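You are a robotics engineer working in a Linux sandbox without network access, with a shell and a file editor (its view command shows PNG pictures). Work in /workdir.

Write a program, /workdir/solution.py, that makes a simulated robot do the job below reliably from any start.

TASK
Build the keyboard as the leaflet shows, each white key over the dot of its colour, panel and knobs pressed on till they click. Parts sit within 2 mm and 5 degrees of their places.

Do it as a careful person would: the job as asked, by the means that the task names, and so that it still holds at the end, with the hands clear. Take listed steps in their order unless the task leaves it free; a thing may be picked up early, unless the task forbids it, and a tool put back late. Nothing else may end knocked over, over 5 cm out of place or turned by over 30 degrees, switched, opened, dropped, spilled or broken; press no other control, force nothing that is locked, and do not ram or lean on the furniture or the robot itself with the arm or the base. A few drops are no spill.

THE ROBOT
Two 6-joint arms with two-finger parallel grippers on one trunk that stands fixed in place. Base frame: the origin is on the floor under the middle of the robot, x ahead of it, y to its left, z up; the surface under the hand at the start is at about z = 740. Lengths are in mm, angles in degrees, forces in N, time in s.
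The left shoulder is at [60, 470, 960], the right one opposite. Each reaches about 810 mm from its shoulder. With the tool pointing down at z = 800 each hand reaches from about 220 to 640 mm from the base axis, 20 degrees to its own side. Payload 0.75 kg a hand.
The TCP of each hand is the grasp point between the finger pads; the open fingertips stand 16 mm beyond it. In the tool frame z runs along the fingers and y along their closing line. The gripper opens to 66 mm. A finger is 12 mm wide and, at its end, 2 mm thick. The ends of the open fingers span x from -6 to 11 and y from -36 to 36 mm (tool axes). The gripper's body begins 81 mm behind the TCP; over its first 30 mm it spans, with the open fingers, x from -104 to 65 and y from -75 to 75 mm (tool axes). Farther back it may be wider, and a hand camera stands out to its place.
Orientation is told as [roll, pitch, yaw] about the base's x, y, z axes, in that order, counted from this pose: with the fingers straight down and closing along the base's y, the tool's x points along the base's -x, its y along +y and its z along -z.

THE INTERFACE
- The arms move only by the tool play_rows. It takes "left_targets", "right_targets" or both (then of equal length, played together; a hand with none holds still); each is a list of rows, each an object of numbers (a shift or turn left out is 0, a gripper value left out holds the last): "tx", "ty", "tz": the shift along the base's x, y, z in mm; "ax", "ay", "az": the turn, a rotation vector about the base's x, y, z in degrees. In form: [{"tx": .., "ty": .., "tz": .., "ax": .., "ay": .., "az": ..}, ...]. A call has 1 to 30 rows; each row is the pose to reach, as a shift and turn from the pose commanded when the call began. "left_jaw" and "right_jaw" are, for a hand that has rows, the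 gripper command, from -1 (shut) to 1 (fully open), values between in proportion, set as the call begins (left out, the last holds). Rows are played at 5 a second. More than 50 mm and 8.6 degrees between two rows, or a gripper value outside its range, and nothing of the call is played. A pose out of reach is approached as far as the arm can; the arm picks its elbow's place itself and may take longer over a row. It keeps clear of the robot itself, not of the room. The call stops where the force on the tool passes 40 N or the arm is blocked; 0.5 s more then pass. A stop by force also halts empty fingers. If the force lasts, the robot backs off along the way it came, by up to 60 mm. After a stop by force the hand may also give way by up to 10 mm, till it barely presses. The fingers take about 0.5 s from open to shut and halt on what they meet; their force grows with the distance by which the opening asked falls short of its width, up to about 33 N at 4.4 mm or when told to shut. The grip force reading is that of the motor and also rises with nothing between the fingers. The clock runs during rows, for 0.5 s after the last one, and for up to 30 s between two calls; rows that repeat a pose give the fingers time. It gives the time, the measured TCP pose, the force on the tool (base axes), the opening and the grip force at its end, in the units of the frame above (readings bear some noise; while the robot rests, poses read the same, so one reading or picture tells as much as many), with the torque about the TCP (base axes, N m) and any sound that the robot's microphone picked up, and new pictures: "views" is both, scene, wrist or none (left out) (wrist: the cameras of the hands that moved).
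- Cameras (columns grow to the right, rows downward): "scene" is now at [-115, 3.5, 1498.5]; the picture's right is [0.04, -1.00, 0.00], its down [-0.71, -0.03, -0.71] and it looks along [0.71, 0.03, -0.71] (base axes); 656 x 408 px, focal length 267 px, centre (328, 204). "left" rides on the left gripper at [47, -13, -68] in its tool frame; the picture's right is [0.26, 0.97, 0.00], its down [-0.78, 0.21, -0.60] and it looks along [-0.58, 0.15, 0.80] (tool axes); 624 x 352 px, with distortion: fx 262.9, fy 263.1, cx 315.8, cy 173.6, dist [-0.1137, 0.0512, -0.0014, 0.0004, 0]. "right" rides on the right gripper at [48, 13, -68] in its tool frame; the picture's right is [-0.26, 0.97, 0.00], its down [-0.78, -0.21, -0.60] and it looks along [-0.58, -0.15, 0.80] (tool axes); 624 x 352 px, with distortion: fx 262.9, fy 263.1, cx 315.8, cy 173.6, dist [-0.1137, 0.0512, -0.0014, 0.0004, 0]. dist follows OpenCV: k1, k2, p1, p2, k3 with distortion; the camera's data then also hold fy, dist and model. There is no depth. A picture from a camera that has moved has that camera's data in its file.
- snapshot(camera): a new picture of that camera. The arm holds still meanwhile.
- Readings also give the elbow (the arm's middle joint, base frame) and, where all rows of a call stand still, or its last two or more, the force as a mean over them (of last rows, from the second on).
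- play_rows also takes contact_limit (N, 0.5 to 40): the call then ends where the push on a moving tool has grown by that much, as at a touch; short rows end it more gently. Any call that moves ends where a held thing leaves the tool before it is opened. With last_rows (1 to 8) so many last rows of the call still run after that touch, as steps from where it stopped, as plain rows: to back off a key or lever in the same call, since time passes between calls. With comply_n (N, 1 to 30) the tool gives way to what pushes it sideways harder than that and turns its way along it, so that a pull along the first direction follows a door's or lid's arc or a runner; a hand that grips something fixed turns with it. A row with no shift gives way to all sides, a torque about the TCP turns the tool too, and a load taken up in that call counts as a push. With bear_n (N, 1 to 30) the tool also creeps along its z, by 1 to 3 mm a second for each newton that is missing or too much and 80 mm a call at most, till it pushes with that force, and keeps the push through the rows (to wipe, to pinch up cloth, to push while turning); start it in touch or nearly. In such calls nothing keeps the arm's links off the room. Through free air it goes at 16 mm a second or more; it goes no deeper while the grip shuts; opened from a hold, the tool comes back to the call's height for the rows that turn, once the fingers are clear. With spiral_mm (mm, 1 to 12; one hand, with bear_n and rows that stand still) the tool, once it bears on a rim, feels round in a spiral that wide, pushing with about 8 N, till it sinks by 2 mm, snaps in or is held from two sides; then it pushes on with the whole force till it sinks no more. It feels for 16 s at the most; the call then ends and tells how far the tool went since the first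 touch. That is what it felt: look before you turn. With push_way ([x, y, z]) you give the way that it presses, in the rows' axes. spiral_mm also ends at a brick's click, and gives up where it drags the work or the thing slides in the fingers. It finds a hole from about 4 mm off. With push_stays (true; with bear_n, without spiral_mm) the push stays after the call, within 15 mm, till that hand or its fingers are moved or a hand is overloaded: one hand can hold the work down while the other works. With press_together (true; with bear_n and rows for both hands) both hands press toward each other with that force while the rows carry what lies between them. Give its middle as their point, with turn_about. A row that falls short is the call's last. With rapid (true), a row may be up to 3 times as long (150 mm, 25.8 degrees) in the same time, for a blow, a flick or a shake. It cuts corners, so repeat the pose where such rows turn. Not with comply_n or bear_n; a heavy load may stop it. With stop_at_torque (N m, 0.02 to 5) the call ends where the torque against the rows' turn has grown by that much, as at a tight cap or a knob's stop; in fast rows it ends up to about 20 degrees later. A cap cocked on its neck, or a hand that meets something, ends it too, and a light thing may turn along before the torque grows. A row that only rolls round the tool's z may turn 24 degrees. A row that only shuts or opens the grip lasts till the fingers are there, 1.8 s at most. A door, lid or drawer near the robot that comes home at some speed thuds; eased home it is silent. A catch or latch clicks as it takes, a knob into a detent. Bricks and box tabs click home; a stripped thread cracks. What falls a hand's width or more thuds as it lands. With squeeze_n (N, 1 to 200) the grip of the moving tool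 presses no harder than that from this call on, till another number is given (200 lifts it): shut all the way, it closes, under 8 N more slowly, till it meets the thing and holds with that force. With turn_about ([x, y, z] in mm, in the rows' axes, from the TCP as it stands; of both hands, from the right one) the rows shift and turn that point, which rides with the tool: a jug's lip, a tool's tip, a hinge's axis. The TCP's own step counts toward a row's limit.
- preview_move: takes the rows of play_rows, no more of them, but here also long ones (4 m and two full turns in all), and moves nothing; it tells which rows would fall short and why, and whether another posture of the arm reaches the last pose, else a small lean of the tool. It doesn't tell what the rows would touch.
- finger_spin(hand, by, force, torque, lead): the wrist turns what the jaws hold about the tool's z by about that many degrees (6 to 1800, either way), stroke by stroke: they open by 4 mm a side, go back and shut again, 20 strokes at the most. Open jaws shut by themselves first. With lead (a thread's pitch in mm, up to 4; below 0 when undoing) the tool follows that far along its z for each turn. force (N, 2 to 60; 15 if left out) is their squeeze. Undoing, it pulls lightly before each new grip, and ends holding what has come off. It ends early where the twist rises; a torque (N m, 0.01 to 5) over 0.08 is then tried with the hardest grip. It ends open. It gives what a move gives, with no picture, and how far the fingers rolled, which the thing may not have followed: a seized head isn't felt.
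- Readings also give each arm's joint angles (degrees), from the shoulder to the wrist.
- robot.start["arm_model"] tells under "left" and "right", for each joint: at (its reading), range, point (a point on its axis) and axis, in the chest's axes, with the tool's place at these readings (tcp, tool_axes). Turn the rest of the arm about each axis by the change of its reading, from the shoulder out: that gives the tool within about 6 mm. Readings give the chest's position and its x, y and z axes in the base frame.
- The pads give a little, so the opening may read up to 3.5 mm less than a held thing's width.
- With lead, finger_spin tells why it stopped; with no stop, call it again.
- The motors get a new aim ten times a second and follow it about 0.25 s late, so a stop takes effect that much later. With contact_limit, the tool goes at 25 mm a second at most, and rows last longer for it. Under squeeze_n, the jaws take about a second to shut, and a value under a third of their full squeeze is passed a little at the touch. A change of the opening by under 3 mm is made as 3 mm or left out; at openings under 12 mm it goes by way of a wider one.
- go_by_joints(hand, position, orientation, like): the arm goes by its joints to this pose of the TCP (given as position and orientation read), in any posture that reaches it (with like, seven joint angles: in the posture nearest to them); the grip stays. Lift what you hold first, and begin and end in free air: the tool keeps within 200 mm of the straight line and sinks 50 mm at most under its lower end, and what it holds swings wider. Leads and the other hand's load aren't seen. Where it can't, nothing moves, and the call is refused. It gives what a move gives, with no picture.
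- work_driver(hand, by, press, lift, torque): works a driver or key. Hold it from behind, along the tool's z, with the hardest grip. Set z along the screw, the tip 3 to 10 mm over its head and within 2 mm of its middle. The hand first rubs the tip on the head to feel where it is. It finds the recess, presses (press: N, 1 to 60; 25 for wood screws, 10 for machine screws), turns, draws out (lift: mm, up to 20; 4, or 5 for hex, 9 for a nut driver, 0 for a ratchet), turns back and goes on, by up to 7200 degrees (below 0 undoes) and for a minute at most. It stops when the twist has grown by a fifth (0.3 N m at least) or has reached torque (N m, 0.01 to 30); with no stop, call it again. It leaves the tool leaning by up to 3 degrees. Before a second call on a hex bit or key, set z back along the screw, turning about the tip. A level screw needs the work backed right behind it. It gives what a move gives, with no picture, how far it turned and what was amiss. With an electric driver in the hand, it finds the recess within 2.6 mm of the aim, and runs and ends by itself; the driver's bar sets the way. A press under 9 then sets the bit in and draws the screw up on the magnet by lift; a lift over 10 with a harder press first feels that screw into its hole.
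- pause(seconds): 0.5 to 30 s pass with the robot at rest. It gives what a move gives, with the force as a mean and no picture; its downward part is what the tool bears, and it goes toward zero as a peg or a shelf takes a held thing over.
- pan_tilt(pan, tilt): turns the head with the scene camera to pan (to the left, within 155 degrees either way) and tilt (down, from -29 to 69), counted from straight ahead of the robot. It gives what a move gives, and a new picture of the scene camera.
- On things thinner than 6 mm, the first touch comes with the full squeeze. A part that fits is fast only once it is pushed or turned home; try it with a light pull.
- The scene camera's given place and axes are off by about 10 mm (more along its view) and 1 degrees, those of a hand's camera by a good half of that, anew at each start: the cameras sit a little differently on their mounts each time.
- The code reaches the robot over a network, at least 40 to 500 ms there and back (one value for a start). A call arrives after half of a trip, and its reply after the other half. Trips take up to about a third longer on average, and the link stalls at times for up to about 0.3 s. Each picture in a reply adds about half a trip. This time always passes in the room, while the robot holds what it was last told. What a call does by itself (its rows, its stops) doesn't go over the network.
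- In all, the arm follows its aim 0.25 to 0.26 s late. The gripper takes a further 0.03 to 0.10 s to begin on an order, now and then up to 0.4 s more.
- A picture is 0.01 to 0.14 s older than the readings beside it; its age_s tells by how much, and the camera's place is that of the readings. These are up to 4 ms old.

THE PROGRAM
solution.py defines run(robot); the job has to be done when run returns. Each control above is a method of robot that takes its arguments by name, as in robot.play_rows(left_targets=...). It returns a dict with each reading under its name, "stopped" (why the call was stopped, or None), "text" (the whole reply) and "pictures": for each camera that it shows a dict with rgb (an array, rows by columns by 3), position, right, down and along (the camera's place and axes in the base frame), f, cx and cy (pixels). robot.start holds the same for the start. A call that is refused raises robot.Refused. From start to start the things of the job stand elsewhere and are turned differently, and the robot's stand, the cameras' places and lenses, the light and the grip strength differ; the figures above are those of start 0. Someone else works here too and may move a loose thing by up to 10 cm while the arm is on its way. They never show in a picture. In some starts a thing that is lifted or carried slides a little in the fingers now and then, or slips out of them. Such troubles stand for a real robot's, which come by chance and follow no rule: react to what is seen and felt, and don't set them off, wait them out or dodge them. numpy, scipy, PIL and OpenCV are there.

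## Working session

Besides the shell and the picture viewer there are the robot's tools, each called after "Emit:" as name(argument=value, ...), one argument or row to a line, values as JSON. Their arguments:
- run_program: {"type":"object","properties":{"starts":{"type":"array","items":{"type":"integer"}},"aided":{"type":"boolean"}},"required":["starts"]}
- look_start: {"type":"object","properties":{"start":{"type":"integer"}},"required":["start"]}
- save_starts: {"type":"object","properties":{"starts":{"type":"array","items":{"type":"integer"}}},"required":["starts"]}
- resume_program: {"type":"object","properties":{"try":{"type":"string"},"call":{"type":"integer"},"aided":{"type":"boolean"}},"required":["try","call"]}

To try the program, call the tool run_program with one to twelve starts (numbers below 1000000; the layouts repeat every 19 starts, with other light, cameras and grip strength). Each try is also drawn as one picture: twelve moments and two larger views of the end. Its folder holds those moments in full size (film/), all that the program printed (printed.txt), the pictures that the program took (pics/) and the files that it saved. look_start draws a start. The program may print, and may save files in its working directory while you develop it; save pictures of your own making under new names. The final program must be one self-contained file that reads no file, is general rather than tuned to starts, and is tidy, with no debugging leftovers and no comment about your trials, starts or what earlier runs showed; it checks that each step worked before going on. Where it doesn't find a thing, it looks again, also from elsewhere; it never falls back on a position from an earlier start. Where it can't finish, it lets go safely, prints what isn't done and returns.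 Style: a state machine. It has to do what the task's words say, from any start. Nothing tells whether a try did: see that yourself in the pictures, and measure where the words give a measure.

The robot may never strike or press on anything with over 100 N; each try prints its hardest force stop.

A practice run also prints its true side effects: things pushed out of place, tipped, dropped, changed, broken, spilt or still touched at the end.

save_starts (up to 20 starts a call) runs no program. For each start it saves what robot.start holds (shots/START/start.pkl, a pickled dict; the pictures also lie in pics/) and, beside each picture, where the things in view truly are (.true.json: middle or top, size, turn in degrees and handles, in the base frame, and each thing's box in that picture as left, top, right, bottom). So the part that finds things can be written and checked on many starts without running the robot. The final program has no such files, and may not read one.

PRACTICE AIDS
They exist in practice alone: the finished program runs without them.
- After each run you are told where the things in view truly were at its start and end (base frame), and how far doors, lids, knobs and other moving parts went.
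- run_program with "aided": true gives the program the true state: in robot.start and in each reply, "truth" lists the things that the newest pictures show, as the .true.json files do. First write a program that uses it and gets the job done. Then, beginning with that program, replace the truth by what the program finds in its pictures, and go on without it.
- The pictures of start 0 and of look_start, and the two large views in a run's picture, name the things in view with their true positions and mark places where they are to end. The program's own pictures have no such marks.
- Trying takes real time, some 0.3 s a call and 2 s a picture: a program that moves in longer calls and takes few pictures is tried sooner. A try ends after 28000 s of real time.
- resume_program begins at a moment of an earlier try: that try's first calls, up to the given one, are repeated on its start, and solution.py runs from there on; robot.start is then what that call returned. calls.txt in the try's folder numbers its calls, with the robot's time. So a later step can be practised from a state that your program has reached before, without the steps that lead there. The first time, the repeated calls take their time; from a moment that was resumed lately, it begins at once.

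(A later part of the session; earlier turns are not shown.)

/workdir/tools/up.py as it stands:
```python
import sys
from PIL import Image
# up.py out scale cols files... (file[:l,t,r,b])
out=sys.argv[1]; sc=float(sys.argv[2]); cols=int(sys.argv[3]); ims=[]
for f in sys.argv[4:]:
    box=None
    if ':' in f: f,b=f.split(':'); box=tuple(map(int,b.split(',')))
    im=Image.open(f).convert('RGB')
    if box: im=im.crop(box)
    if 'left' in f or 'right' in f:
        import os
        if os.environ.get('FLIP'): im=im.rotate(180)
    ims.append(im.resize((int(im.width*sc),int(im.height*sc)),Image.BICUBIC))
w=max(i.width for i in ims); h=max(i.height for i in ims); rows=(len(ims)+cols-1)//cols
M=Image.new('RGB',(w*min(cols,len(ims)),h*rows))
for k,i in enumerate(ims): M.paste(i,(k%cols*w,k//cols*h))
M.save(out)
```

View /workdir/start0/pics/000_scene.png

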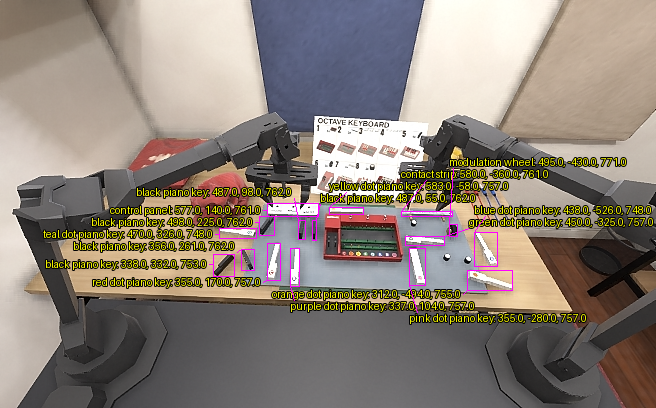

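```bash
cd /workdir && cat tools/tab.py && python3 tools/tab.py | head -60; cat shots/0/pics/*scene*.true.json | head -c 3000; ls shots/0/pics; cat tools/kin0.py; cat tools/fing.py
```

```text
import json,pickle,sys
for s in range(19):
    seen={}
    for c in ['scene','left','right']:
        for t in json.load(open(f'shots/{s}/pics/000_{c}.true.json'))['things']:
            seen[(t['name'],tuple(t['centre']))]=t
    d=pickle.load(open(f'shots/{s}/start.pkl','rb'))
    print('--',s,d['left_position'],d['right_position'],d['head pan, tilt'],d['pictures']['scene']['position'],d['chest position'], round(d['pictures']['scene']['f']),d['pictures']['left']['f'])
    print('; '.join(f"{t['name'].split()[0]} {int(t['centre'][0])},{int(t['centre'][1])},{int(t['centre'][2])} y{int(t['yaw'])}"+(f" t{t['tilt']}" if t['tilt'] else '') for k,t in sorted(seen.items())))
-- 0 [338.1, 106.3, 1047.0] [351.7, -226.6, 1041.4] [2.2, 44.9] [-115.     3.5 1498.5] [-0.0, 0.1, 959.9] 267 262.9
black 338,332,753 y62; black 356,261,762 y-55; black 487,55,762 y-88; black 487,98,762 y-92; black 498,225,762 y-110; blue 438,-526,748 y-85; contact 580,-360,761 y-90; control 577,140,761 y-90; green 450,-325,757 y174; modulation 495,-430,771 y-90 t15; orange 312,-494,755 y165 t7; pink 355,-280,757 y-89; purple 337,104,757 y-85; red 355,170,757 y-93; teal 470,326,748 y-6; yellow 583,-58,757 y-178
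-- 1 [329.4, 129.8, 1004.9] [315.3, -162.2, 1090.6] [-1.8, 56.6] [-128.4   -2.5 1480.9] [0.1, 0.0, 959.9] 333 262.9
black 481,294,762 y94; black 537,198,762 y-92; black 537,241,762 y-91; black 594,359,762 y-80; black 635,-22,762 y-155; blue 526,-408,748 y74; contact 630,-260,761 y-90; control 627,240,761 y-90; green 415,-309,757 y52; modulation 545,-330,771 y-90 t15; orange 355,-190,757 y-66; pink 383,-470,748 y-29; purple 405,215,757 y-87; red 476,393,754 y173 t5; teal 402,409,753 y3 t5; yellow 335,56,757 y151
-- 2 [364.9, 203.6, 1018.9] [343.9, -84.8, 997.7] [-1.9, 59.5] [-132.2   -2.5 1477.1] [-0.0, 0.2, 960.0] 270 262.9
black 352,68,762 y144; black 437,392,758 y-22 t8; black 503,204,762 y-179; black 543,434,753 y74; black 570,295,762 y11; blue 354,-327,757 y-79; contact 630,-260,761 y-90; control 627,240,761 y-90; green 435,-414,753 y-126 t7; modulation 544,-330,771 y-90 t15; orange 405,-235,757 y-90; pink 405,-180,757 y-89; purple 405,215,757 y-87; red 405,270,757 y-93; teal 405,325,757 y-93; yellow 405,160,757 y-87
-- 3 [336.1, 112.4, 1023.7] [371.0, -191.7, 1002.8] [-17.7, 44.3] [-118.8  -28.1 1499.4] [-0.0, -0.2, 960.0] 244 262.9
black 537,148,762 y-92; black 537,191,762 y-91; black 561,253,762 y-176; black 575,358,753 y164; black 629,21,762 y-32; blue 348,-412,757 y-86; contact 630,-310,761 y-90; control 627,190,761 y-90; green 505,-457,748 y78; modulation 544,-380,771 y-90 t15; orange 405,-285,757 y-90; pink 405,-230,757 y-89; purple 405,165,757 y-87; red 409,243,757 y80; teal 424,336,754 y142 t6; yellow 330,59,757 y36
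-- 4 [284.2, 56.4, 1046.6] [343.4, -239.0, 998.7] [-8.8, 42.4] [-113.5  -14.5 1502.7] [0.1, -0.1, 959.9] 273 262.9
black 499,161,762 y-166; black 537,98,762 y-92; black 537,227,762 y-92; black 548,289,753 y-97; black 632,-146,762 y-138; blue 405,-390,757 y-90; contact 630,-360,761 y-90; control 627,140,761 y-90; green 386,-522,753 y160 t5; modulation 545,-430,771 y-90 t15; orange 405,-335,757 y-90; pink 405,-280,757 y-89; purple 405,115,757 y-87; red 405,170,757 y-93; teal 431,298,754 y-177 t5; yellow 331,-15,757 y30
-- 5 [342.1, 89.7, 995.0] [395.4, -316.2, 1010.5] [-3.2, 46.8] [-117.    -5.  1495.5] [-0.1, -0.1, 959.9] 326 262.9
black 350,-85,762 y-61; black 390,330,753 y-47; black 537,98,762 y-92; black 544,308,753 y25; black 549,195,762 y-39; blue 357,-397,757 y-92; contact 630,-360,761 y-90; control 627,140,761 y-90; green 405,-445,757 y-89; modulation 544,-430,771 y-90 t15; orange 405,-335,757 y-90; pink 405,-280,757 y-89; purple 405,115,757 y-87; red 405,170,757 y-93; teal 405,225,757 y-93; yellow 352,68,757 y-91
-- 6 [278.4, 80.9, 1060.4] [361.5, -209.9, 1047.5] [-12.8, 55.5] [-128.9  -17.7 1482.5] [-0.1, 0.0, 960.2] 286 262.9
black 305,-16,762 y176; black 458,243,762 y98; black 487,98,762 y-92; black 487,141,762 y-91; black 501,338,753 y-118; blue 355,-390,757 y-90; contact 580,-360,761 y-90; control 577,140,761 y-90; green 380,-465,757 y105; modulation 494,-430,771 y-90 t15; orange 355,-335,757 y-90; pink 503,-326,757 y-154; purple 355,115,757 y-87; red 355,170,757 y-93; teal 350,258,757 y-143 t10; yellow 355,60,757 y-87
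-- 7 [354.4, 222.6, 1030.6] [339.2, -102.8, 1023.0] [-2.0, 54.7] [-126.    -2.8 1483.6] [-0.2, -0.1, 960.0] 246 262.9
black 352,-63,762 y28; black 433,433,753 y-180; black 521,412,753 y79; black 537,198,762 y-92; black 537,284,762 y-88; blue 372,-430,753 y-145 t5; contact 630,-260,761 y-90; control 627,240,761 y-90; green 405,-345,757 y-89; modulation 545,-330,771 y-90 t15; orange 403,-274,757 y94; pink 405,-180,757 y-89; purple 405,215,757 y-87; red 405,270,757 y-93; teal 405,325,757 y-93; yellow 483,155,757 y-87
-- 8 [327.6, 259.7, 1075.5] [277.9, -81.3, 1050.1] [-6.8, 46.0] [-116.7  -10.7 1496.7] [0.1, -0.1, 959.9] 294 262.9
black 340,310,762 y-82; black 474,443,753 y-175; black 487,155,762 y-88; black 487,198,762 y-92; black 487,266,762 y126; blue 447,-436,748 y130; contact 580,-260,761 y-90; control 577,240,761 y-90; green 393,-334,757 y75; modulation 495,-330,771 y-90 t14; orange 355,-235,757 y-90; pink 355,-180,757 y-89; purple 355,215,757 y-87; red 355,400,748 y101; teal 468,324,757 y-97; yellow 355,160,757 y-87
-- 9 [325.6, 719.0, 1046.3] [332.9, -120.5, 1001.4] [5.4, 44.8] [-115.2    8.7 1498.7] [-0.1, 0.1, 959.9] 325 262.9
black 560,329,760 y-3 t9; black 577,159,762 y101; black 587,191,762 y-91; black 587,234,762 y-88; black 595,103,762 y88; blue 455,-340,757 y-90; contact 680,-310,761 y-90; control 677,190,761 y-90; green 455,-395,757 y-89; modulation 594,-380,771 y-90 t15; orange 417,-247,757 y172; pink 482,-467,748 y-90; purple 455,165,757 y-87; red 482,414,748 y-21; teal 473,243,757 y-133; yellow 455,110,757 y-87
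-- 10 [272.2, 101.6, 1066.6] [348.8, -231.5, 1089.1] [-4.0, 54.3] [-125.6   -5.8 1484.2] [-0.1, -0.0, 960.0] 315 262.9
black 472,313,753 y48; black 570,208,762 y116; black 587,55,762 y-88; black 587,98,762 y-92; black 587,141,762 y-91; blue 541,-530,748 y130; contact 680,-360,761 y-90; control 677,140,761 y-90; green 488,-439,757 y84; modulation 595,-430,771 y-90 t15; orange 482,-335,757 y99; pink 455,-280,757 y-89; purple 455,115,757 y-87; red 455,170,757 y-93; teal 455,225,757 y-93; yellow 426,-24,757 y17
-- 11 [278.0, 82.0, 1082.7] [317.6, -157.6, 1066.8] [-5.0, 58.8] [-131.4   -6.6 1478.1] [0.1, 0.2, 960.1] 339 262.9
black 378,235,762 y-89; black 516,197,762 y-123; black 520,255,762 y-111; black 537,148,762 y-92; black 620,-10,762 y1; blue 472,-333,757 y-176; contact 630,-310,761 y-90; control 627,190,761 y-90; green 379,-455,754 y-65 t5; modulation 544,-380,771 y-90 t15; orange 349,-279,757 y-77; pink 405,-230,757 y-89; purple 405,165,757 y-87; red 528,350,748 y-97; teal 405,275,757 y-93; yellow 405,110,757 y-87
-- 12 [331.9, 122.7, 990.2] [378.6, -177.4, 1008.8] [8.2, 55.6] [-127.8   11.4 1482.4] [0.0, 0.0, 960.1] 324 262.9
black 325,-67,762 y69; black 466,403,753 y-162; black 521,296,762 y147; black 537,148,762 y-92; black 538,191,762 y-91; blue 405,-340,757 y-90; contact 630,-310,761 y-90; control 627,190,761 y-90; green 427,-416,757 y-71; modulation 545,-380,771 y-90 t13; orange 405,-285,757 y-90; pink 405,-230,757 y-89; purple 405,165,757 y-87; red 405,220,757 y-93; teal 405,275,757 y-93; yellow 330,78,757 y-34
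-- 13 [353.7, 17.5, 967.0] [372.5, -386.0, 1034.4] [-18.7, 45.5] [-120.4  -29.4 1497.5] [-0.1, -0.3, 960.2] 266 262.9
black 340,-19,762 y2; black 429,304,753 y83; black 506,228,760 y26 t10; black 537,48,762 y-92; black 537,91,762 y-91; blue 405,-440,757 y-90; contact 630,-410,761 y-90; control 627,90,761 y-90; green 493,-498,757 y179; modulation 544,-480,771 y-90 t15; orange 405,-385,757 y-90; pink 394,-552,751 y-89 t90; purple 405,65,757 y-87; red 405,120,757 y-93; teal 396,237,748 y96 t180; yellow 363,-164,757 y-22
-- 14 [291.3, 749.1, 1006.9] [337.3, -107.7, 1031.3] [-13.9, 61.9] [-137.5  -17.4 1474. ] [-0.2, 0.0, 960.1] 287 262.9
black 537,155,762 y-88; black 537,198,762 y-92; black 537,241,762 y-91; black 537,284,762 y-88; black 537,327,762 y-92; blue 386,-426,748 y-75; contact 630,-260,761 y-90; control 627,240,761 y-90; green 405,-345,757 y-89; modulation 545,-330,771 y-90 t15; orange 405,-235,757 y-90; pink 405,-180,757 y-89; purple 405,215,757 y-87; red 423,355,757 y-48; teal 598,372,752 y87 t28; yellow 336,116,757 y47
-- 15 [334.7, 116.9, 1049.2] [330.2, -128.8, 1057.8] [-8.0, 43.9] [-114.8  -13.  1500.2] [-0.1, 0.0, 960.2] 274 262.9
black 388,91,762 y-172; black 481,412,753 y136; black 502,201,762 y165; black 537,284,762 y-88; black 570,406,753 y86; blue 405,-290,757 y-90; contact 630,-260,761 y-90; control 627,240,761 y-90; green 362,-430,753 y180 t5; modulation 545,-330,771 y-90 t15; orange 405,-235,757 y-90; pink 441,-185,757 y-100; purple 405,215,757 y-87; red 405,270,757 y-93; teal 386,405,753 y32 t5; yellow 343,-71,757 y158
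-- 16 [311.6, 169.6, 1079.6] [335.4, -114.1, 1035.9] [-10.8, 58.9] [-132.6  -14.3 1478. ] [0.1, 0.2, 960.0] 284 262.9
black 421,270,762 y-83; black 533,373,760 y1 t11; black 537,155,762 y-88; black 537,198,762 y-92; black 537,241,762 y-91; blue 405,-290,757 y-90; contact 630,-260,761 y-90; control 627,240,761 y-90; green 405,-345,757 y-89; modulation 545,-330,771 y-90 t15; orange 405,-235,757 y-90; pink 405,-180,757 y-89; purple 405,215,757 y-87; red 432,429,748 y-112; teal 405,325,757 y-93; yellow 372,-34,757 y170
-- 17 [271.6, 101.3, 1076.5] [332.2, -122.4, 1043.1] [-0.4, 54.2] [-1.2520e+02 -5.0000e-01  1.4844e+03] [-0.2, -0.2, 960.1] 270 262.9
black 355,12,762 y-70; black 414,209,762 y106; black 537,148,762 y-92; black 537,191,762 y-91; black 607,329,746 y99 t90; blue 503,-279,757 y-168; contact 630,-310,761 y-90; control 627,190,761 y-90; green 372,-445,755 y121 t9; modulation 544,-380,771 y-90 t15; orange 405,-285,757 y-90; pink 678,-348,752 y2 t27; purple 405,165,757 y-87; red 447,390,748 y72; teal 380,258,757 y95; yellow 405,110,757 y-87
-- 18 [395.3, 306.1, 1037.6] [284.6, -57.0, 1060.0] [-5.4, 59.7] [-132.7   -7.  1476.9] [-0.2, -0.0, 960.0] 280 262.9
black 325,387,758 y48 t10; black 482,434,753 y-89; black 487,155,762 y-88; black 487,198,762 y-92; black 535,385,753 y-61; blue 355,-290,757 y-90; contact 580,-260,761 y-90; control 577,240,761 y-90; green 355,-345,757 y-89; modulation 494,-330,771 y-90 t15; orange 412,-242,757 y101; pink 302,-172,757 y-170; purple 355,215,757 y-87; red 341,275,757 y100; teal 355,325,757 y-93; yellow 250,118,751 y176 t90
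{"time_s": 0.0, "things": [{"name": "red dot piano key", "centre": [355.0, 170.0, 757.0], "size": [22.0, 125.0, 16.0], "yaw": -93.0, "tilt": 0, "foot_top_z": [749.0, 765.0], "box": [267, 243, 280, 280]}, {"name": "black piano key", "centre": [487.0, 55.0, 762.0], "size": [12.0, 76.0, 27.0], "yaw": -88.0, "tilt": 0, "foot_top_z": [749.0, 776.0], "box": [312, 220, 316, 240]}, {"name": "orange dot piano key", "centre": [312.0, -494.0, 755.0], "size": [22.0, 125.0, 16.0], "yaw": 165.0, "tilt": 7, "foot_top_z": [740.0, 771.0], "box": [467, 270, 512, 290]}, {"name": "black piano key", "centre": [487.0, 98.0, 762.0], "size": [12.0, 76.0, 27.0], "yaw": -92.0, "tilt": 0, "foot_top_z": [749.0, 776.0], "box": [298, 220, 305, 239]}, {"name": "yellow dot piano key", "centre": [583.0, -58.0, 757.0], "size": [22.0, 125.0, 16.0], "yaw": -178.0, "tilt": 0, "foot_top_z": [749.0, 765.0], "box": [329, 207, 363, 214]}, {"name": "green dot piano key", "centre": [450.0, -325.0, 757.0], "size": [22.0, 125.0, 16.0], "yaw": 174.0, "tilt": 0, "foot_top_z": [749.0, 765.0], "box": [405, 236, 444, 245]}, {"name": "black piano key", "centre": [356.0, 261.0, 762.0], "size": [12.0, 76.0, 27.0], "yaw": -55.0, "tilt": 0, "foot_top_z": [749.0, 776.0], "box": [241, 249, 254, 270]}, {"name": "teal dot piano key", "centre": [470.0, 326.0, 748.0], "size": [22.0, 125.0, 16.0], "yaw": -6.0, "tilt": 0, "foot_top_z": [740.0, 756.0], "box": [219, 228, 256, 238]}, {"name": "black piano key", "centre": [498.0, 225.0, 762.0], "size": [12.0, 76.0, 27.0], "yaw": -110.0, "tilt": 0, "foot_top_z": [749.0, 776.0], "box": [259, 216, 274, 235]}, {"name": "blue dot piano key", "centre": [438.0, -526.0, 748.0], "size": [22.0, 125.0, 16.0], "yaw": -85.0, "tilt": 0, "foot_top_z": [740.0, 756.0], "box": [474, 232, 497, 266]}, {"name":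 "black piano key", "centre": [338.0, 332.0, 753.0], "size": [12.0, 76.0, 27.0], "yaw": 62.0, "tilt": 0, "foot_top_z": [740.0, 767.0], "box": [213, 254, 234, 276]}, {"name": "purple dot piano key", "centre": [337.0, 104.0, 757.0], "size": [22.0, 125.0, 16.0], "yaw": -85.0, "tilt": 0, "foot_top_z": [749.0, 765.0], "box": [290, 248, 299, 286]}, {"name": "pink dot piano key", "centre": [355.0, -280.0, 757.0], "size": [22.0, 125.0, 16.0], "yaw": -89.0, "tilt": 0, "foot_top_z": [749.0, 765.0], "box": [409, 248, 425, 285]}, {"name": "contact strip", "centre": [580.0, -360.0, 761.0], "size": [184.0, 14.0, 9.0], "yaw": -90.0, "tilt": 0, "foot_top_z": [757.0, 766.0], "box": [401, 211, 452, 216]}, {"name": "modulation wheel", "centre": [495.0, -430.0, 771.0], "size": [28.0, 40.0, 40.0], "yaw": -90.0, "tilt": 15, "foot_top_z": [746.0, 795.0], "box": [449, 224, 457, 236]}, {"name": "control panel", "centre": [577.0, 140.0, 761.0], "size": [188.0, 55.0, 8.0], "yaw": -90.0, "tilt": 0, "foot_top_z": [757.0, 765.0], "box": [267, 203, 318, 216]}]}000_left.json
000_left.png
000_left.true.json
000_right.json
000_right.png
000_right.true.json
000_scene.json
000_scene.png
000_scene.true.json
from edge import *
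L=pickle.load(open('runs/006_start0/log.pkl','rb'))
cams,mask,PP=pickle.load(open('v/cams2.pkl','rb'))
side='right'
CP=np.array([47.,12.5,-68]); CR=np.array([[-0.254,0.9672,0],[-0.777,-0.204,-0.5955],[-0.576,-0.151,0.8033]]).T
u,_,vt=np.linalg.svd(CR); CR=u@vt
def frames(side,q):
    g=SG[side]; a=np.radians(q); F=[]
    R=rz(g*a[0]); p=np.array([60,-470*g,960.]); F.append((p,g*R[:,2]))
    F.append((p,R[:,1])); R=R@ry(a[1]); p=p+R@[60,0,300]; F.append((p,R[:,1]))
    R=R@ry(a[2]); F.append((p,g*R[:,2])); p=p+R@[0,0,300]; R=R@rz(g*a[3]); F.append((p,R[:,1])); R=R@ry(a[4]); F.append((p,g*R[:,2])); R=R@rz(g*a[5])
    return F,p+R@[0,0,199.7],R
def grav(side,q):
    F,p,R=frames(side,q); e,w=F[2][0],F[4][0]; s=F[1][0]
    ms=[(1,.8,s+(e-s)*.7),(2,.32,e+(w-e)*.35),(3,.41,e+(w-e)*.85),(4,.11,w+R[:,2]*45),(5,.59,w+R[:,2]*105-R[:,0]*12)]
    return np.array([sum(np.cross((c-F[j][0])/1000,[0,0,-9.81*m])@F[j][1] for k,m,c in ms if k>=j) for j in range(6)])
def refine(side,r):
    q=six(r[side+'_joint angles']); return q
if __name__=='__main__':
    Q=np.array([six(r[side+'_joint angles']) for r in L[:23]]); G=np.array([grav(side,q) for q in Q])
    Qc=np.array([ik(side,*r['cmd']) for r in L[:23]])
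    np.set_printoptions(linewidth=200,suppress=True,precision=2)
    def run(flex,back):
        def res(v,pr=True):
            out=[]
            for j in range(23):
                q=Q[j]+v[:6]+(v[18:24]*G[j] if flex else 0)+(v[24:30]*np.tanh(G[j]/.03) if back else 0)
                p,R=fk(side,q); p0,R0_=fk(side,Q[j]); c=L[j]['pictures'][side]
                cp=R0_.T@(c['position']-p0); cR=R0_.T@np.c_[c['right'],c['down'],c['along']]
                pc=p+R@(cp+v[6:9]); Rc=R@Rot.from_rotvec(v[9:12],degrees=True).as_matrix()@cR
                W=rz(np.radians(v[15])); pm=W@cams[j][0]+[410,-130,753]+v[12:15]; Rm=W@cams[j][1]
                out.append(np.r_[pm-pc,Rot.from_matrix(Rm@Rc.T).as_rotvec(degrees=True)*3])
            return np.r_[np.ravel(out),v*np.r_[[.1]*6,[.05]*3,[.3]*3,.01,.01,.1,.1,1,1,[.1]*12]]
        s=least_squares(res,np.zeros(30),loss='soft_l1'); r=s.fun[:138].reshape(-1,6)
        print('flex',flex,'back',back,'rms',r.std(0)); print('off',s.x[:6],'cam',s.x[6:12],'case',s.x[12:16],'flex',s.x[18:24],'back',s.x[24:])
        return r
    run(0,0); run(1,0); r=run(1,1)
    for j in range(23): print(r[j],G[j],Q[j]-Qc[j])
from edge import *
import glob
np.set_printoptions(linewidth=200,suppress=True,precision=2)
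def orth(M): u,_,vt=np.linalg.svd(M); return u@vt
NOM={}
for s in SG:
    P=[];Rs=[]
    for k in range(19):
        d=pickle.load(open(f'shots/{k}/start.pkl','rb')); c=d['pictures'][s]; R=rpy(*d[s+'_orientation'])
        P.append(R.T@(c['position']-d[s+'_position'])); Rs.append(R.T@np.c_[c['right'],c['down'],c['along']])
    NOM[s]=(np.mean(P,0),orth(np.mean(Rs,0)))
    if __name__=='__main__': print(s,np.mean(P,0),np.std(P,0),np.round(NOM[s][1].T,4).tolist(),np.std(Rs,0).max())
if __name__=='__main__':
    obs=[(65.9,-1,'A',292,214),(65.9,-1,'B',309,246),(65.9,-1,'H',273,281),(65.9,1,'A',555,148),(65.9,1,'B',558,187),(65.9,1,'H',590,208),(65.9,1,'C',770,253),
    (50.9,-1,'A',319,207),(50.9,-1,'B',334,240),(50.9,-1,'H',302,275),(50.9,1,'A',523,155),(50.9,1,'B',527,194),(50.9,1,'H',553,217),(50.9,1,'C',692,272),
    (35.9,-1,'A',346,200),(35.9,-1,'B',360,233),(35.9,-1,'H',332,268),(35.9,1,'A',492,163),(35.9,1,'B',497,200),(35.9,1,'C',610,291),(35.9,1,'D',780,233),
    (22,-1,'A',373,194),(22,-1,'B',386,227),(22,-1,'H',363,262),(22,1,'A',462,170),(22,1,'C',532,310),(22,1,'D',717,250),(12.9,-1,'A',391,189),(12.9,-1,'B',403,222),(12.9,-1,'H',383,257),(12.9,1,'A',443,176),(12.9,1,'C',482,321),(12.9,1,'D',670,262),(0,1,'D',592,279),(0,-1,'D',187,357),
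    (65.9,-1,'E',260,492),(50.9,-1,'E',293,492),(35.9,-1,'E',328,492),(22,-1,'E',362,492),(12.9,-1,'E',385,492),(65.9,1,'E',716,492),(50.9,1,'E',662,492),(35.9,1,'E',605,492)]
    V0=dict(A=(6,0,16),B=(-6,0,16),H=(0,0,0),C=(15,0,-30),D=(15,15,-30),E=(-15,0,-45))
    def res(v):
        V=dict(zip(V0,v[6:].reshape(-1,3))); p,R=NOM['right']; p=p+v[:3]; R=Rot.from_rotvec(v[3:6],degrees=True).as_matrix()@R; out=[]
        for w,g,n,x,y in obs:
            f=lambda X:proj(((X+[0,w/2,0])*[1,g,1]-p)@R); uv=np.array([x,y])/1.4-.5
            if n=='E':
                c=f(V['B']+(V['E']-V['B'])*np.linspace(.5,1.5,50)[:,None]); k=np.argmin(np.linalg.norm(c-uv,axis=1)[:-1]); t=c[k+1]-c[k]; t/=np.linalg.norm(t); d=uv-c[k]; out+=[t[0]*d[1]-t[1]*d[0]]
            else: out+=list((f(V[n])-uv)*(.3 if n in 'CD' else 1))
        return np.r_[out,v[:3]*.02,v[3:6]*.1,V['E'][2]+45,V['A'][2]+V['B'][2]-32,V['A'][0]+V['B'][0]]
    s=least_squares(res,np.r_[np.zeros(6),np.ravel(list(V0.values()))]); print(s.x[:6],dict(zip(V0,np.round(s.x[6:].reshape(-1,3),2).tolist())),s.fun.std())
```

```bash
cd /workdir && ls runs/006_start0/pics | head -80 | tr '\n' ' '; ls runs/005_start13/pics | tr '\n' ' '; ls runs/004_start0/pics | tr '\n' ' '; cat runs/006_start0/calls.txt | head -5
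```

```text
000_left.json 000_left.png 000_right.json 000_right.png 000_scene.json 000_scene.png 003_right.json 003_right.png 005_right.json 005_right.png 006_right.json 006_right.png 007_right.json 007_right.png 009_right.json 009_right.png 010_right.json 010_right.png 012_right.json 012_right.png 013_right.json 013_right.png 014_right.json 014_right.png 016_right.json 016_right.png 017_right.json 017_right.png 018_right.json 018_right.png 020_right.json 020_right.png 021_right.json 021_right.png 022_right.json 022_right.png 024_right.json 024_right.png 025_right.json 025_right.png 026_right.json 026_right.png 031_right.json 031_right.png 033_right.json 033_right.png 034_right.json 034_right.png 035_right.json 035_right.png 037_right.json 037_right.png 038_right.json 038_right.png 040_right.json 040_right.png 041_right.json 041_right.png 043_right.json 043_right.png 044_right.json 044_right.png 047_left.json 047_left.png 049_left.json 049_left.png 050_left.json 050_left.png 052_left.json 052_left.png 053_left.json 053_left.png 055_left.json 055_left.png 056_left.json 056_left.png 057_left.json 057_left.png 059_left.json 059_left.png 000_left.json 000_left.png 000_right.json 000_right.png 000_scene.json 000_scene.png 003_left.json 003_left.png 004_left.json 004_left.png 006_left.json 006_left.png 010_right.json 010_right.png 011_right.json 011_right.png 013_right.json 013_right.png 014_right.json 014_right.png 015_right.json 015_right.png 017_right.json 017_right.png 018_right.json 018_right.png 020_right.json 020_right.png 021_right.json 021_right.png 022_right.json 022_right.png 023_right.json 023_right.png 025_right.json 025_right.png 026_right.json 026_right.png 027_right.json 027_right.png 029_right.json 029_right.png 033_right.json 033_right.png 035_right.json 035_right.png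 036_right.json 036_right.png 039_right.json 039_right.png 043_right.json 043_right.png 046_right.json 046_right.png 049_right.json 049_right.png 000_left.json 000_left.png 000_right.json 000_right.png 000_scene.json 000_scene.png 002_right.json 002_right.png 004_right.json 004_right.png 005_right.json 005_right.png 006_right.json 006_right.png 008_right.json 008_right.png 009_right.json 009_right.png 012_right.json 012_right.png 013_right.json 013_right.png 014_right.json 014_right.png 016_right.json 016_right.png 017_right.json 017_right.png 018_right.json 018_right.png 020_right.json 020_right.png 021_right.json 021_right.png 022_right.json 022_right.png 024_right.json 024_right.png 026_right.json 026_right.png 027_right.json 027_right.png 029_right.json 029_right.png 030_right.json 030_right.png 031_right.json 031_right.png 033_right.json 033_right.png 034_right.json 034_right.png 036_right.json 036_right.png 037_right.json 037_right.png 039_right.json 039_right.png 040_right.json 040_right.png 042_right.json 042_right.png 043_right.json 043_right.png 046_left.json 046_left.png 048_left.json 048_left.png 049_left.json 049_left.png 051_left.json 051_left.png 052_left.json 052_left.png 054_left.json 054_left.png 055_left.json 055_left.png 057_left.json 057_left.png 1 2.7 s play_rows
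2 4.7 s play_rows
3 7.5 s play_rows
4 9.2 s play_rows
5 10.9 s play_rows
```

```bash
cd /workdir && P=runs/006_start0/pics; python3 tools/up.py v/a.png 1 3 $P/003_right.png $P/018_right.png $P/038_right.png $P/040_right.png $P/041_right.png $P/043_right.png $P/044_right.png $P/047_left.png $P/049_left.png $P/050_left.png $P/052_left.png $P/055_left.png
```

```text
(no output)
```

View /workdir/v/a.png

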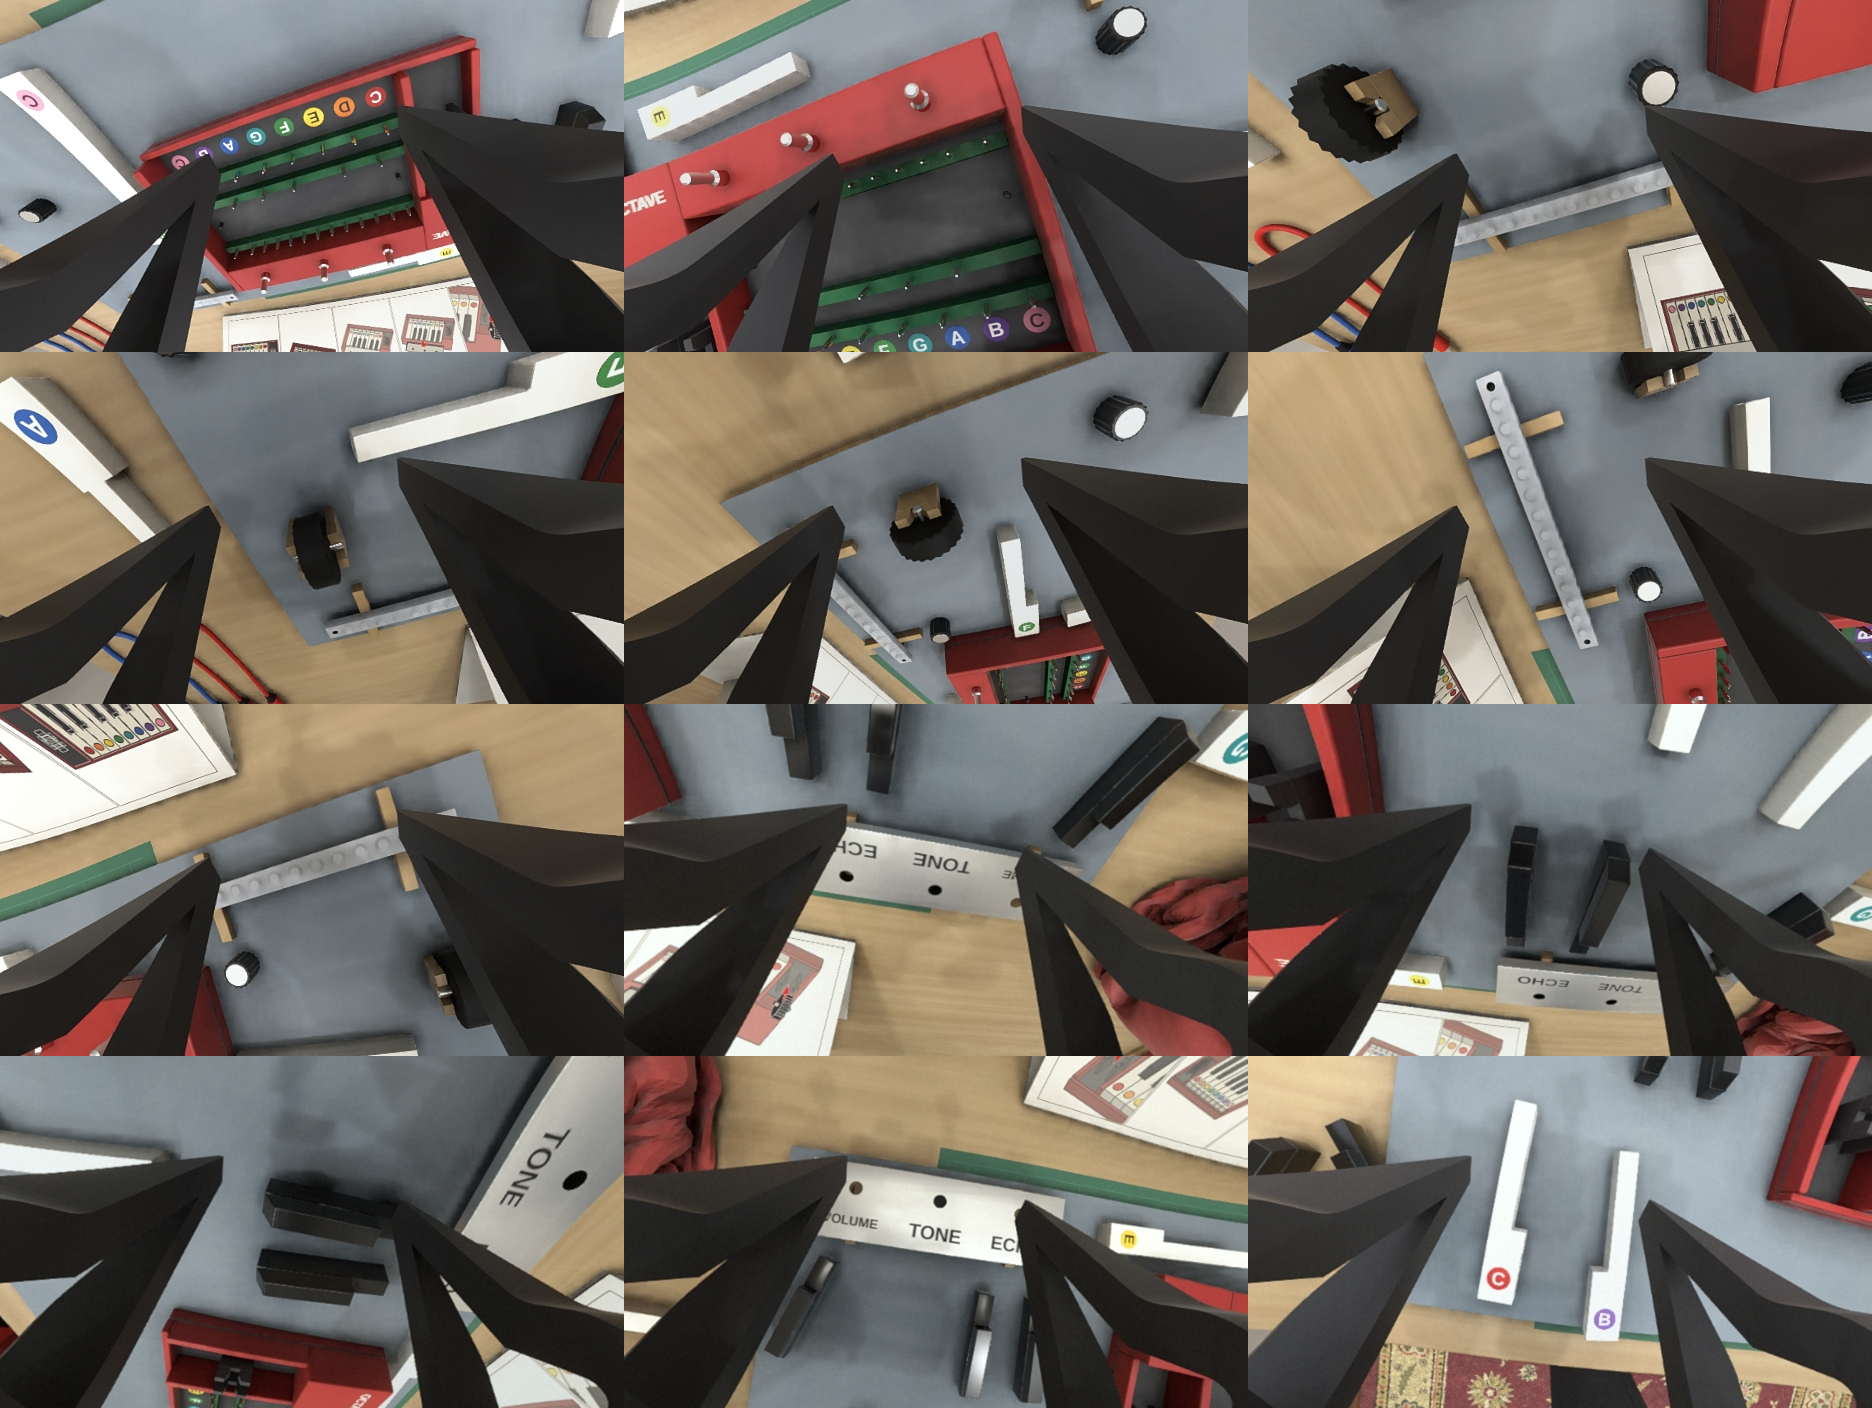

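```bash
cd /workdir && ls runs/009_start0/pics | grep png | tr '\n' ' '; python3 - <<'E'
import pickle,numpy as np,cv2
L=pickle.load(open('runs/009_start0/log.pkl','rb'))
for i,r in enumerate(L): print(i,list(r['pictures']),r['left_width'],r['right_width'])
r=L[0]
print({k:v for k,v in r.items() if k not in('pictures',)})
for k,v in r['pictures'].items(): print(k,{a:b for a,b in v.items() if a!='rgb'})
E
```

```text
000_left.png 000_right.png 000_scene.png 004_left.png 004_right.png 005_left.png 005_right.png 006_left.png 006_right.png 008_left.png 008_right.png 009_left.png 009_right.png 010_left.png 010_right.png 018_left.png 018_scene.png 020_left.png 020_scene.png 022_left.png 022_scene.png 024_left.png 024_scene.png 026_left.png 026_scene.png 0 ['right', 'left'] 65.9 65.9
1 ['right', 'left'] 50.9 50.9
2 ['right', 'left'] 35.9 35.9
3 ['right', 'left'] 22.0 22.0
4 ['right', 'left'] 12.9 12.9
5 ['right', 'left'] 0.0 0.0
6 ['scene', 'left'] 65.9 22.0
7 ['scene', 'left'] 65.9 22.0
8 ['scene', 'left'] 65.9 22.0
9 ['scene', 'left'] 65.9 22.0
10 ['scene', 'left'] 65.9 22.0
{'stopped': None, 'text': "t: 8.7\nleft_position: [418.5, 470.0, 836.7]\nleft_orientation: [-1.5, 29.6, -30.2]\nleft_contact_force: [1.0, 0.3, 1.3]\nleft_mean force: [1.07, -0.29, 1.78]\nleft_ft_torque: [0.03, 0.09, 0.05]\nleft_width: 65.9\nleft_finger_force: 0.0\nleft_joint angles: [5.8, 31.0, 0.0, 94.9, -10.5, 82.1, -20.0]\nleft_elbow: [264.9, 448.9, 1185.9]\nright_position: [466.2, -598.6, 832.4]\nright_orientation: [0.9, 29.8, 0.1]\nright_contact_force: [-6.6, 1.7, 0.4]\nright_mean force: [-6.85, 1.97, 0.83]\nright_ft_torque: [-0.04, -0.15, 0.0]\nright_width: 65.9\nright_finger_force: 0.1\nright_joint angles: [-14.6, 44.0, 0.0, 71.4, -6.4, 93.7, -13.2]\nright_elbow: [302.9, -533.0, 1134.0]\nleft joints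 allow a turn about the tool's z of: [150.0, -190.0]\nright joints allow a turn about the tool's z of: [180.0, -160.0]\nchest position: [-0.0, 0.1, 959.9]\nchest axes: [[1.0, 0.0, 0.0], [0.0, 1.0, 0.0], [0.0, 0.0, 1.0]]\nhead pan, tilt: [2.2, 44.9]", 't': 8.7, 'left_position': [418.5, 470.0, 836.7], 'left_orientation': [-1.5, 29.6, -30.2], 'left_contact_force': [1.0, 0.3, 1.3], 'left_mean force': [1.07, -0.29, 1.78], 'left_ft_torque': [0.03, 0.09, 0.05], 'left_width': 65.9, 'left_finger_force': 0.0, 'left_joint angles': [5.8, 31.0, 0.0, 94.9, -10.5, 82.1, -20.0], 'left_elbow': [264.9, 448.9, 1185.9], 'right_position': [466.2, -598.6, 832.4], 'right_orientation': [0.9, 29.8, 0.1], 'right_contact_force': [-6.6, 1.7, 0.4], 'right_mean force': [-6.85, 1.97, 0.83], 'right_ft_torque': [-0.04, -0.15, 0.0], 'right_width': 65.9, 'right_finger_force': 0.1, 'right_joint angles': [-14.6, 44.0, 0.0, 71.4, -6.4, 93.7, -13.2], 'right_elbow': [302.9, -533.0, 1134.0], "left joints allow a turn about the tool's z of": [150.0, -190.0], "right joints allow a turn about the tool's z of": [180.0, -160.0], 'chest position': [-0.0, 0.1, 959.9], 'chest axes': [[1.0, 0.0, 0.0], [0.0, 1.0, 0.0], [0.0, 0.0, 1.0]], 'head pan, tilt': [2.2, 44.9], 'truth': [{'name': 'red dot piano key', 'centre': [355.0, 170.0, 757.0], 'size': [22.0, 125.0, 16.0], 'yaw': -93.0, 'tilt': 0, 'foot_top_z': [749.0, 765.0]}, {'name': 'black piano key', 'centre': [487.0, 55.0, 762.0], 'size': [12.0, 76.0, 27.0], 'yaw': -88.0, 'tilt': 0, 'foot_top_z': [749.0, 776.0]}, {'name': 'orange dot piano key', 'centre': [312.0, -494.0, 755.0], 'size': [22.0, 125.0, 16.0], 'yaw': 165.0, 'tilt': 7, 'foot_top_z': [740.0, 771.0]}, {'name': 'black piano key', 'centre': [487.0, 98.0, 762.0], 'size': [12.0, 76.0, 27.0], 'yaw': -92.0, 'tilt':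 0, 'foot_top_z': [749.0, 776.0]}, {'name': 'yellow dot piano key', 'centre': [583.0, -58.0, 757.0], 'size': [22.0, 125.0, 16.0], 'yaw': -178.0, 'tilt': 0, 'foot_top_z': [749.0, 765.0]}, {'name': 'green dot piano key', 'centre': [450.0, -325.0, 757.0], 'size': [22.0, 125.0, 16.0], 'yaw': 174.0, 'tilt': 0, 'foot_top_z': [749.0, 765.0]}, {'name': 'black piano key', 'centre': [356.0, 261.0, 762.0], 'size': [12.0, 76.0, 27.0], 'yaw': -55.0, 'tilt': 0, 'foot_top_z': [749.0, 776.0]}, {'name': 'teal dot piano key', 'centre': [470.0, 326.0, 748.0], 'size': [22.0, 125.0, 16.0], 'yaw': -6.0, 'tilt': 0, 'foot_top_z': [740.0, 756.0]}, {'name': 'black piano key', 'centre': [498.0, 225.0, 762.0], 'size': [12.0, 76.0, 27.0], 'yaw': -110.0, 'tilt': 0, 'foot_top_z': [749.0, 776.0]}, {'name': 'blue dot piano key', 'centre': [438.0, -526.0, 748.0], 'size': [22.0, 125.0, 16.0], 'yaw': -85.0, 'tilt': 0, 'foot_top_z': [740.0, 756.0]}, {'name': 'black piano key', 'centre': [338.0, 332.0, 753.0], 'size': [12.0, 76.0, 27.0], 'yaw': 62.0, 'tilt': 0, 'foot_top_z': [740.0, 767.0]}, {'name': 'purple dot piano key', 'centre': [337.0, 104.0, 757.0], 'size': [22.0, 125.0, 16.0], 'yaw': -85.0, 'tilt': 0, 'foot_top_z': [749.0, 765.0]}, {'name': 'pink dot piano key', 'centre': [355.0, -280.0, 757.0], 'size': [22.0, 125.0, 16.0], 'yaw': -89.0, 'tilt': 0, 'foot_top_z': [749.0, 765.0]}, {'name': 'contact strip', 'centre': [580.0, -360.0, 761.0], 'size': [184.0, 14.0, 9.0], 'yaw': -90.0, 'tilt': 0, 'foot_top_z': [757.0, 766.0]}, {'name': 'modulation wheel', 'centre': [495.0, -430.0, 771.0], 'size': [28.0, 40.0, 40.0], 'yaw': -90.0, 'tilt': 15, 'foot_top_z': [746.0, 795.0]}, {'name': 'control panel', 'centre': [577.0, 140.0, 761.0], 'size': [188.0, 55.0, 8.0], 'yaw': -90.0, 'tilt': 0, 'foot_top_z': [757.0, 765.0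]}]}
right {'position': array([ 460.1, -587.5,  915.2]), 'right': array([ 0.2265,  0.9674, -0.1135]), 'down': array([ 0.9689, -0.2118,  0.1284]), 'along': array([ 0.1002, -0.139 , -0.9852]), 'f': 262.9, 'cx': 315.8, 'cy': 173.6, 'fy': 263.1, 'dist': array([-0.1137,  0.0512, -0.0014,  0.0004,  0.    ]), 'model': 'radial', 'age_s': 0.019}
left {'position': array([407.7, 464. , 920.4]), 'right': array([0.2812, 0.9538, 0.1055]), 'down': array([ 0.9472, -0.2934,  0.129 ]), 'along': array([ 0.154 ,  0.0637, -0.986 ]), 'f': 262.9, 'cx': 315.8, 'cy': 173.6, 'fy': 263.1, 'dist': array([-0.1137,  0.0512, -0.0014,  0.0004,  0.    ]), 'model': 'radial', 'age_s': 0.045}
```

```bash
cd /workdir && python3 - <<'E'
import pickle,numpy as np,cv2
L=pickle.load(open('runs/009_start0/log.pkl','rb'))
ims=[]
for k in (0,3,5):
    row=[]
    for s in ('left','right'):
        im=L[k]['pictures'][s]['rgb'][60:].astype(float)
        im=(255*(im/255)**.55).astype(np.uint8)
        row.append(cv2.resize(im[...,::-1],None,fx=1.5,fy=1.5,interpolation=cv2.INTER_CUBIC))
    ims.append(np.hstack(row))
cv2.imwrite('v/a.png',np.vstack(ims))
E
```

```text
(no output)
```

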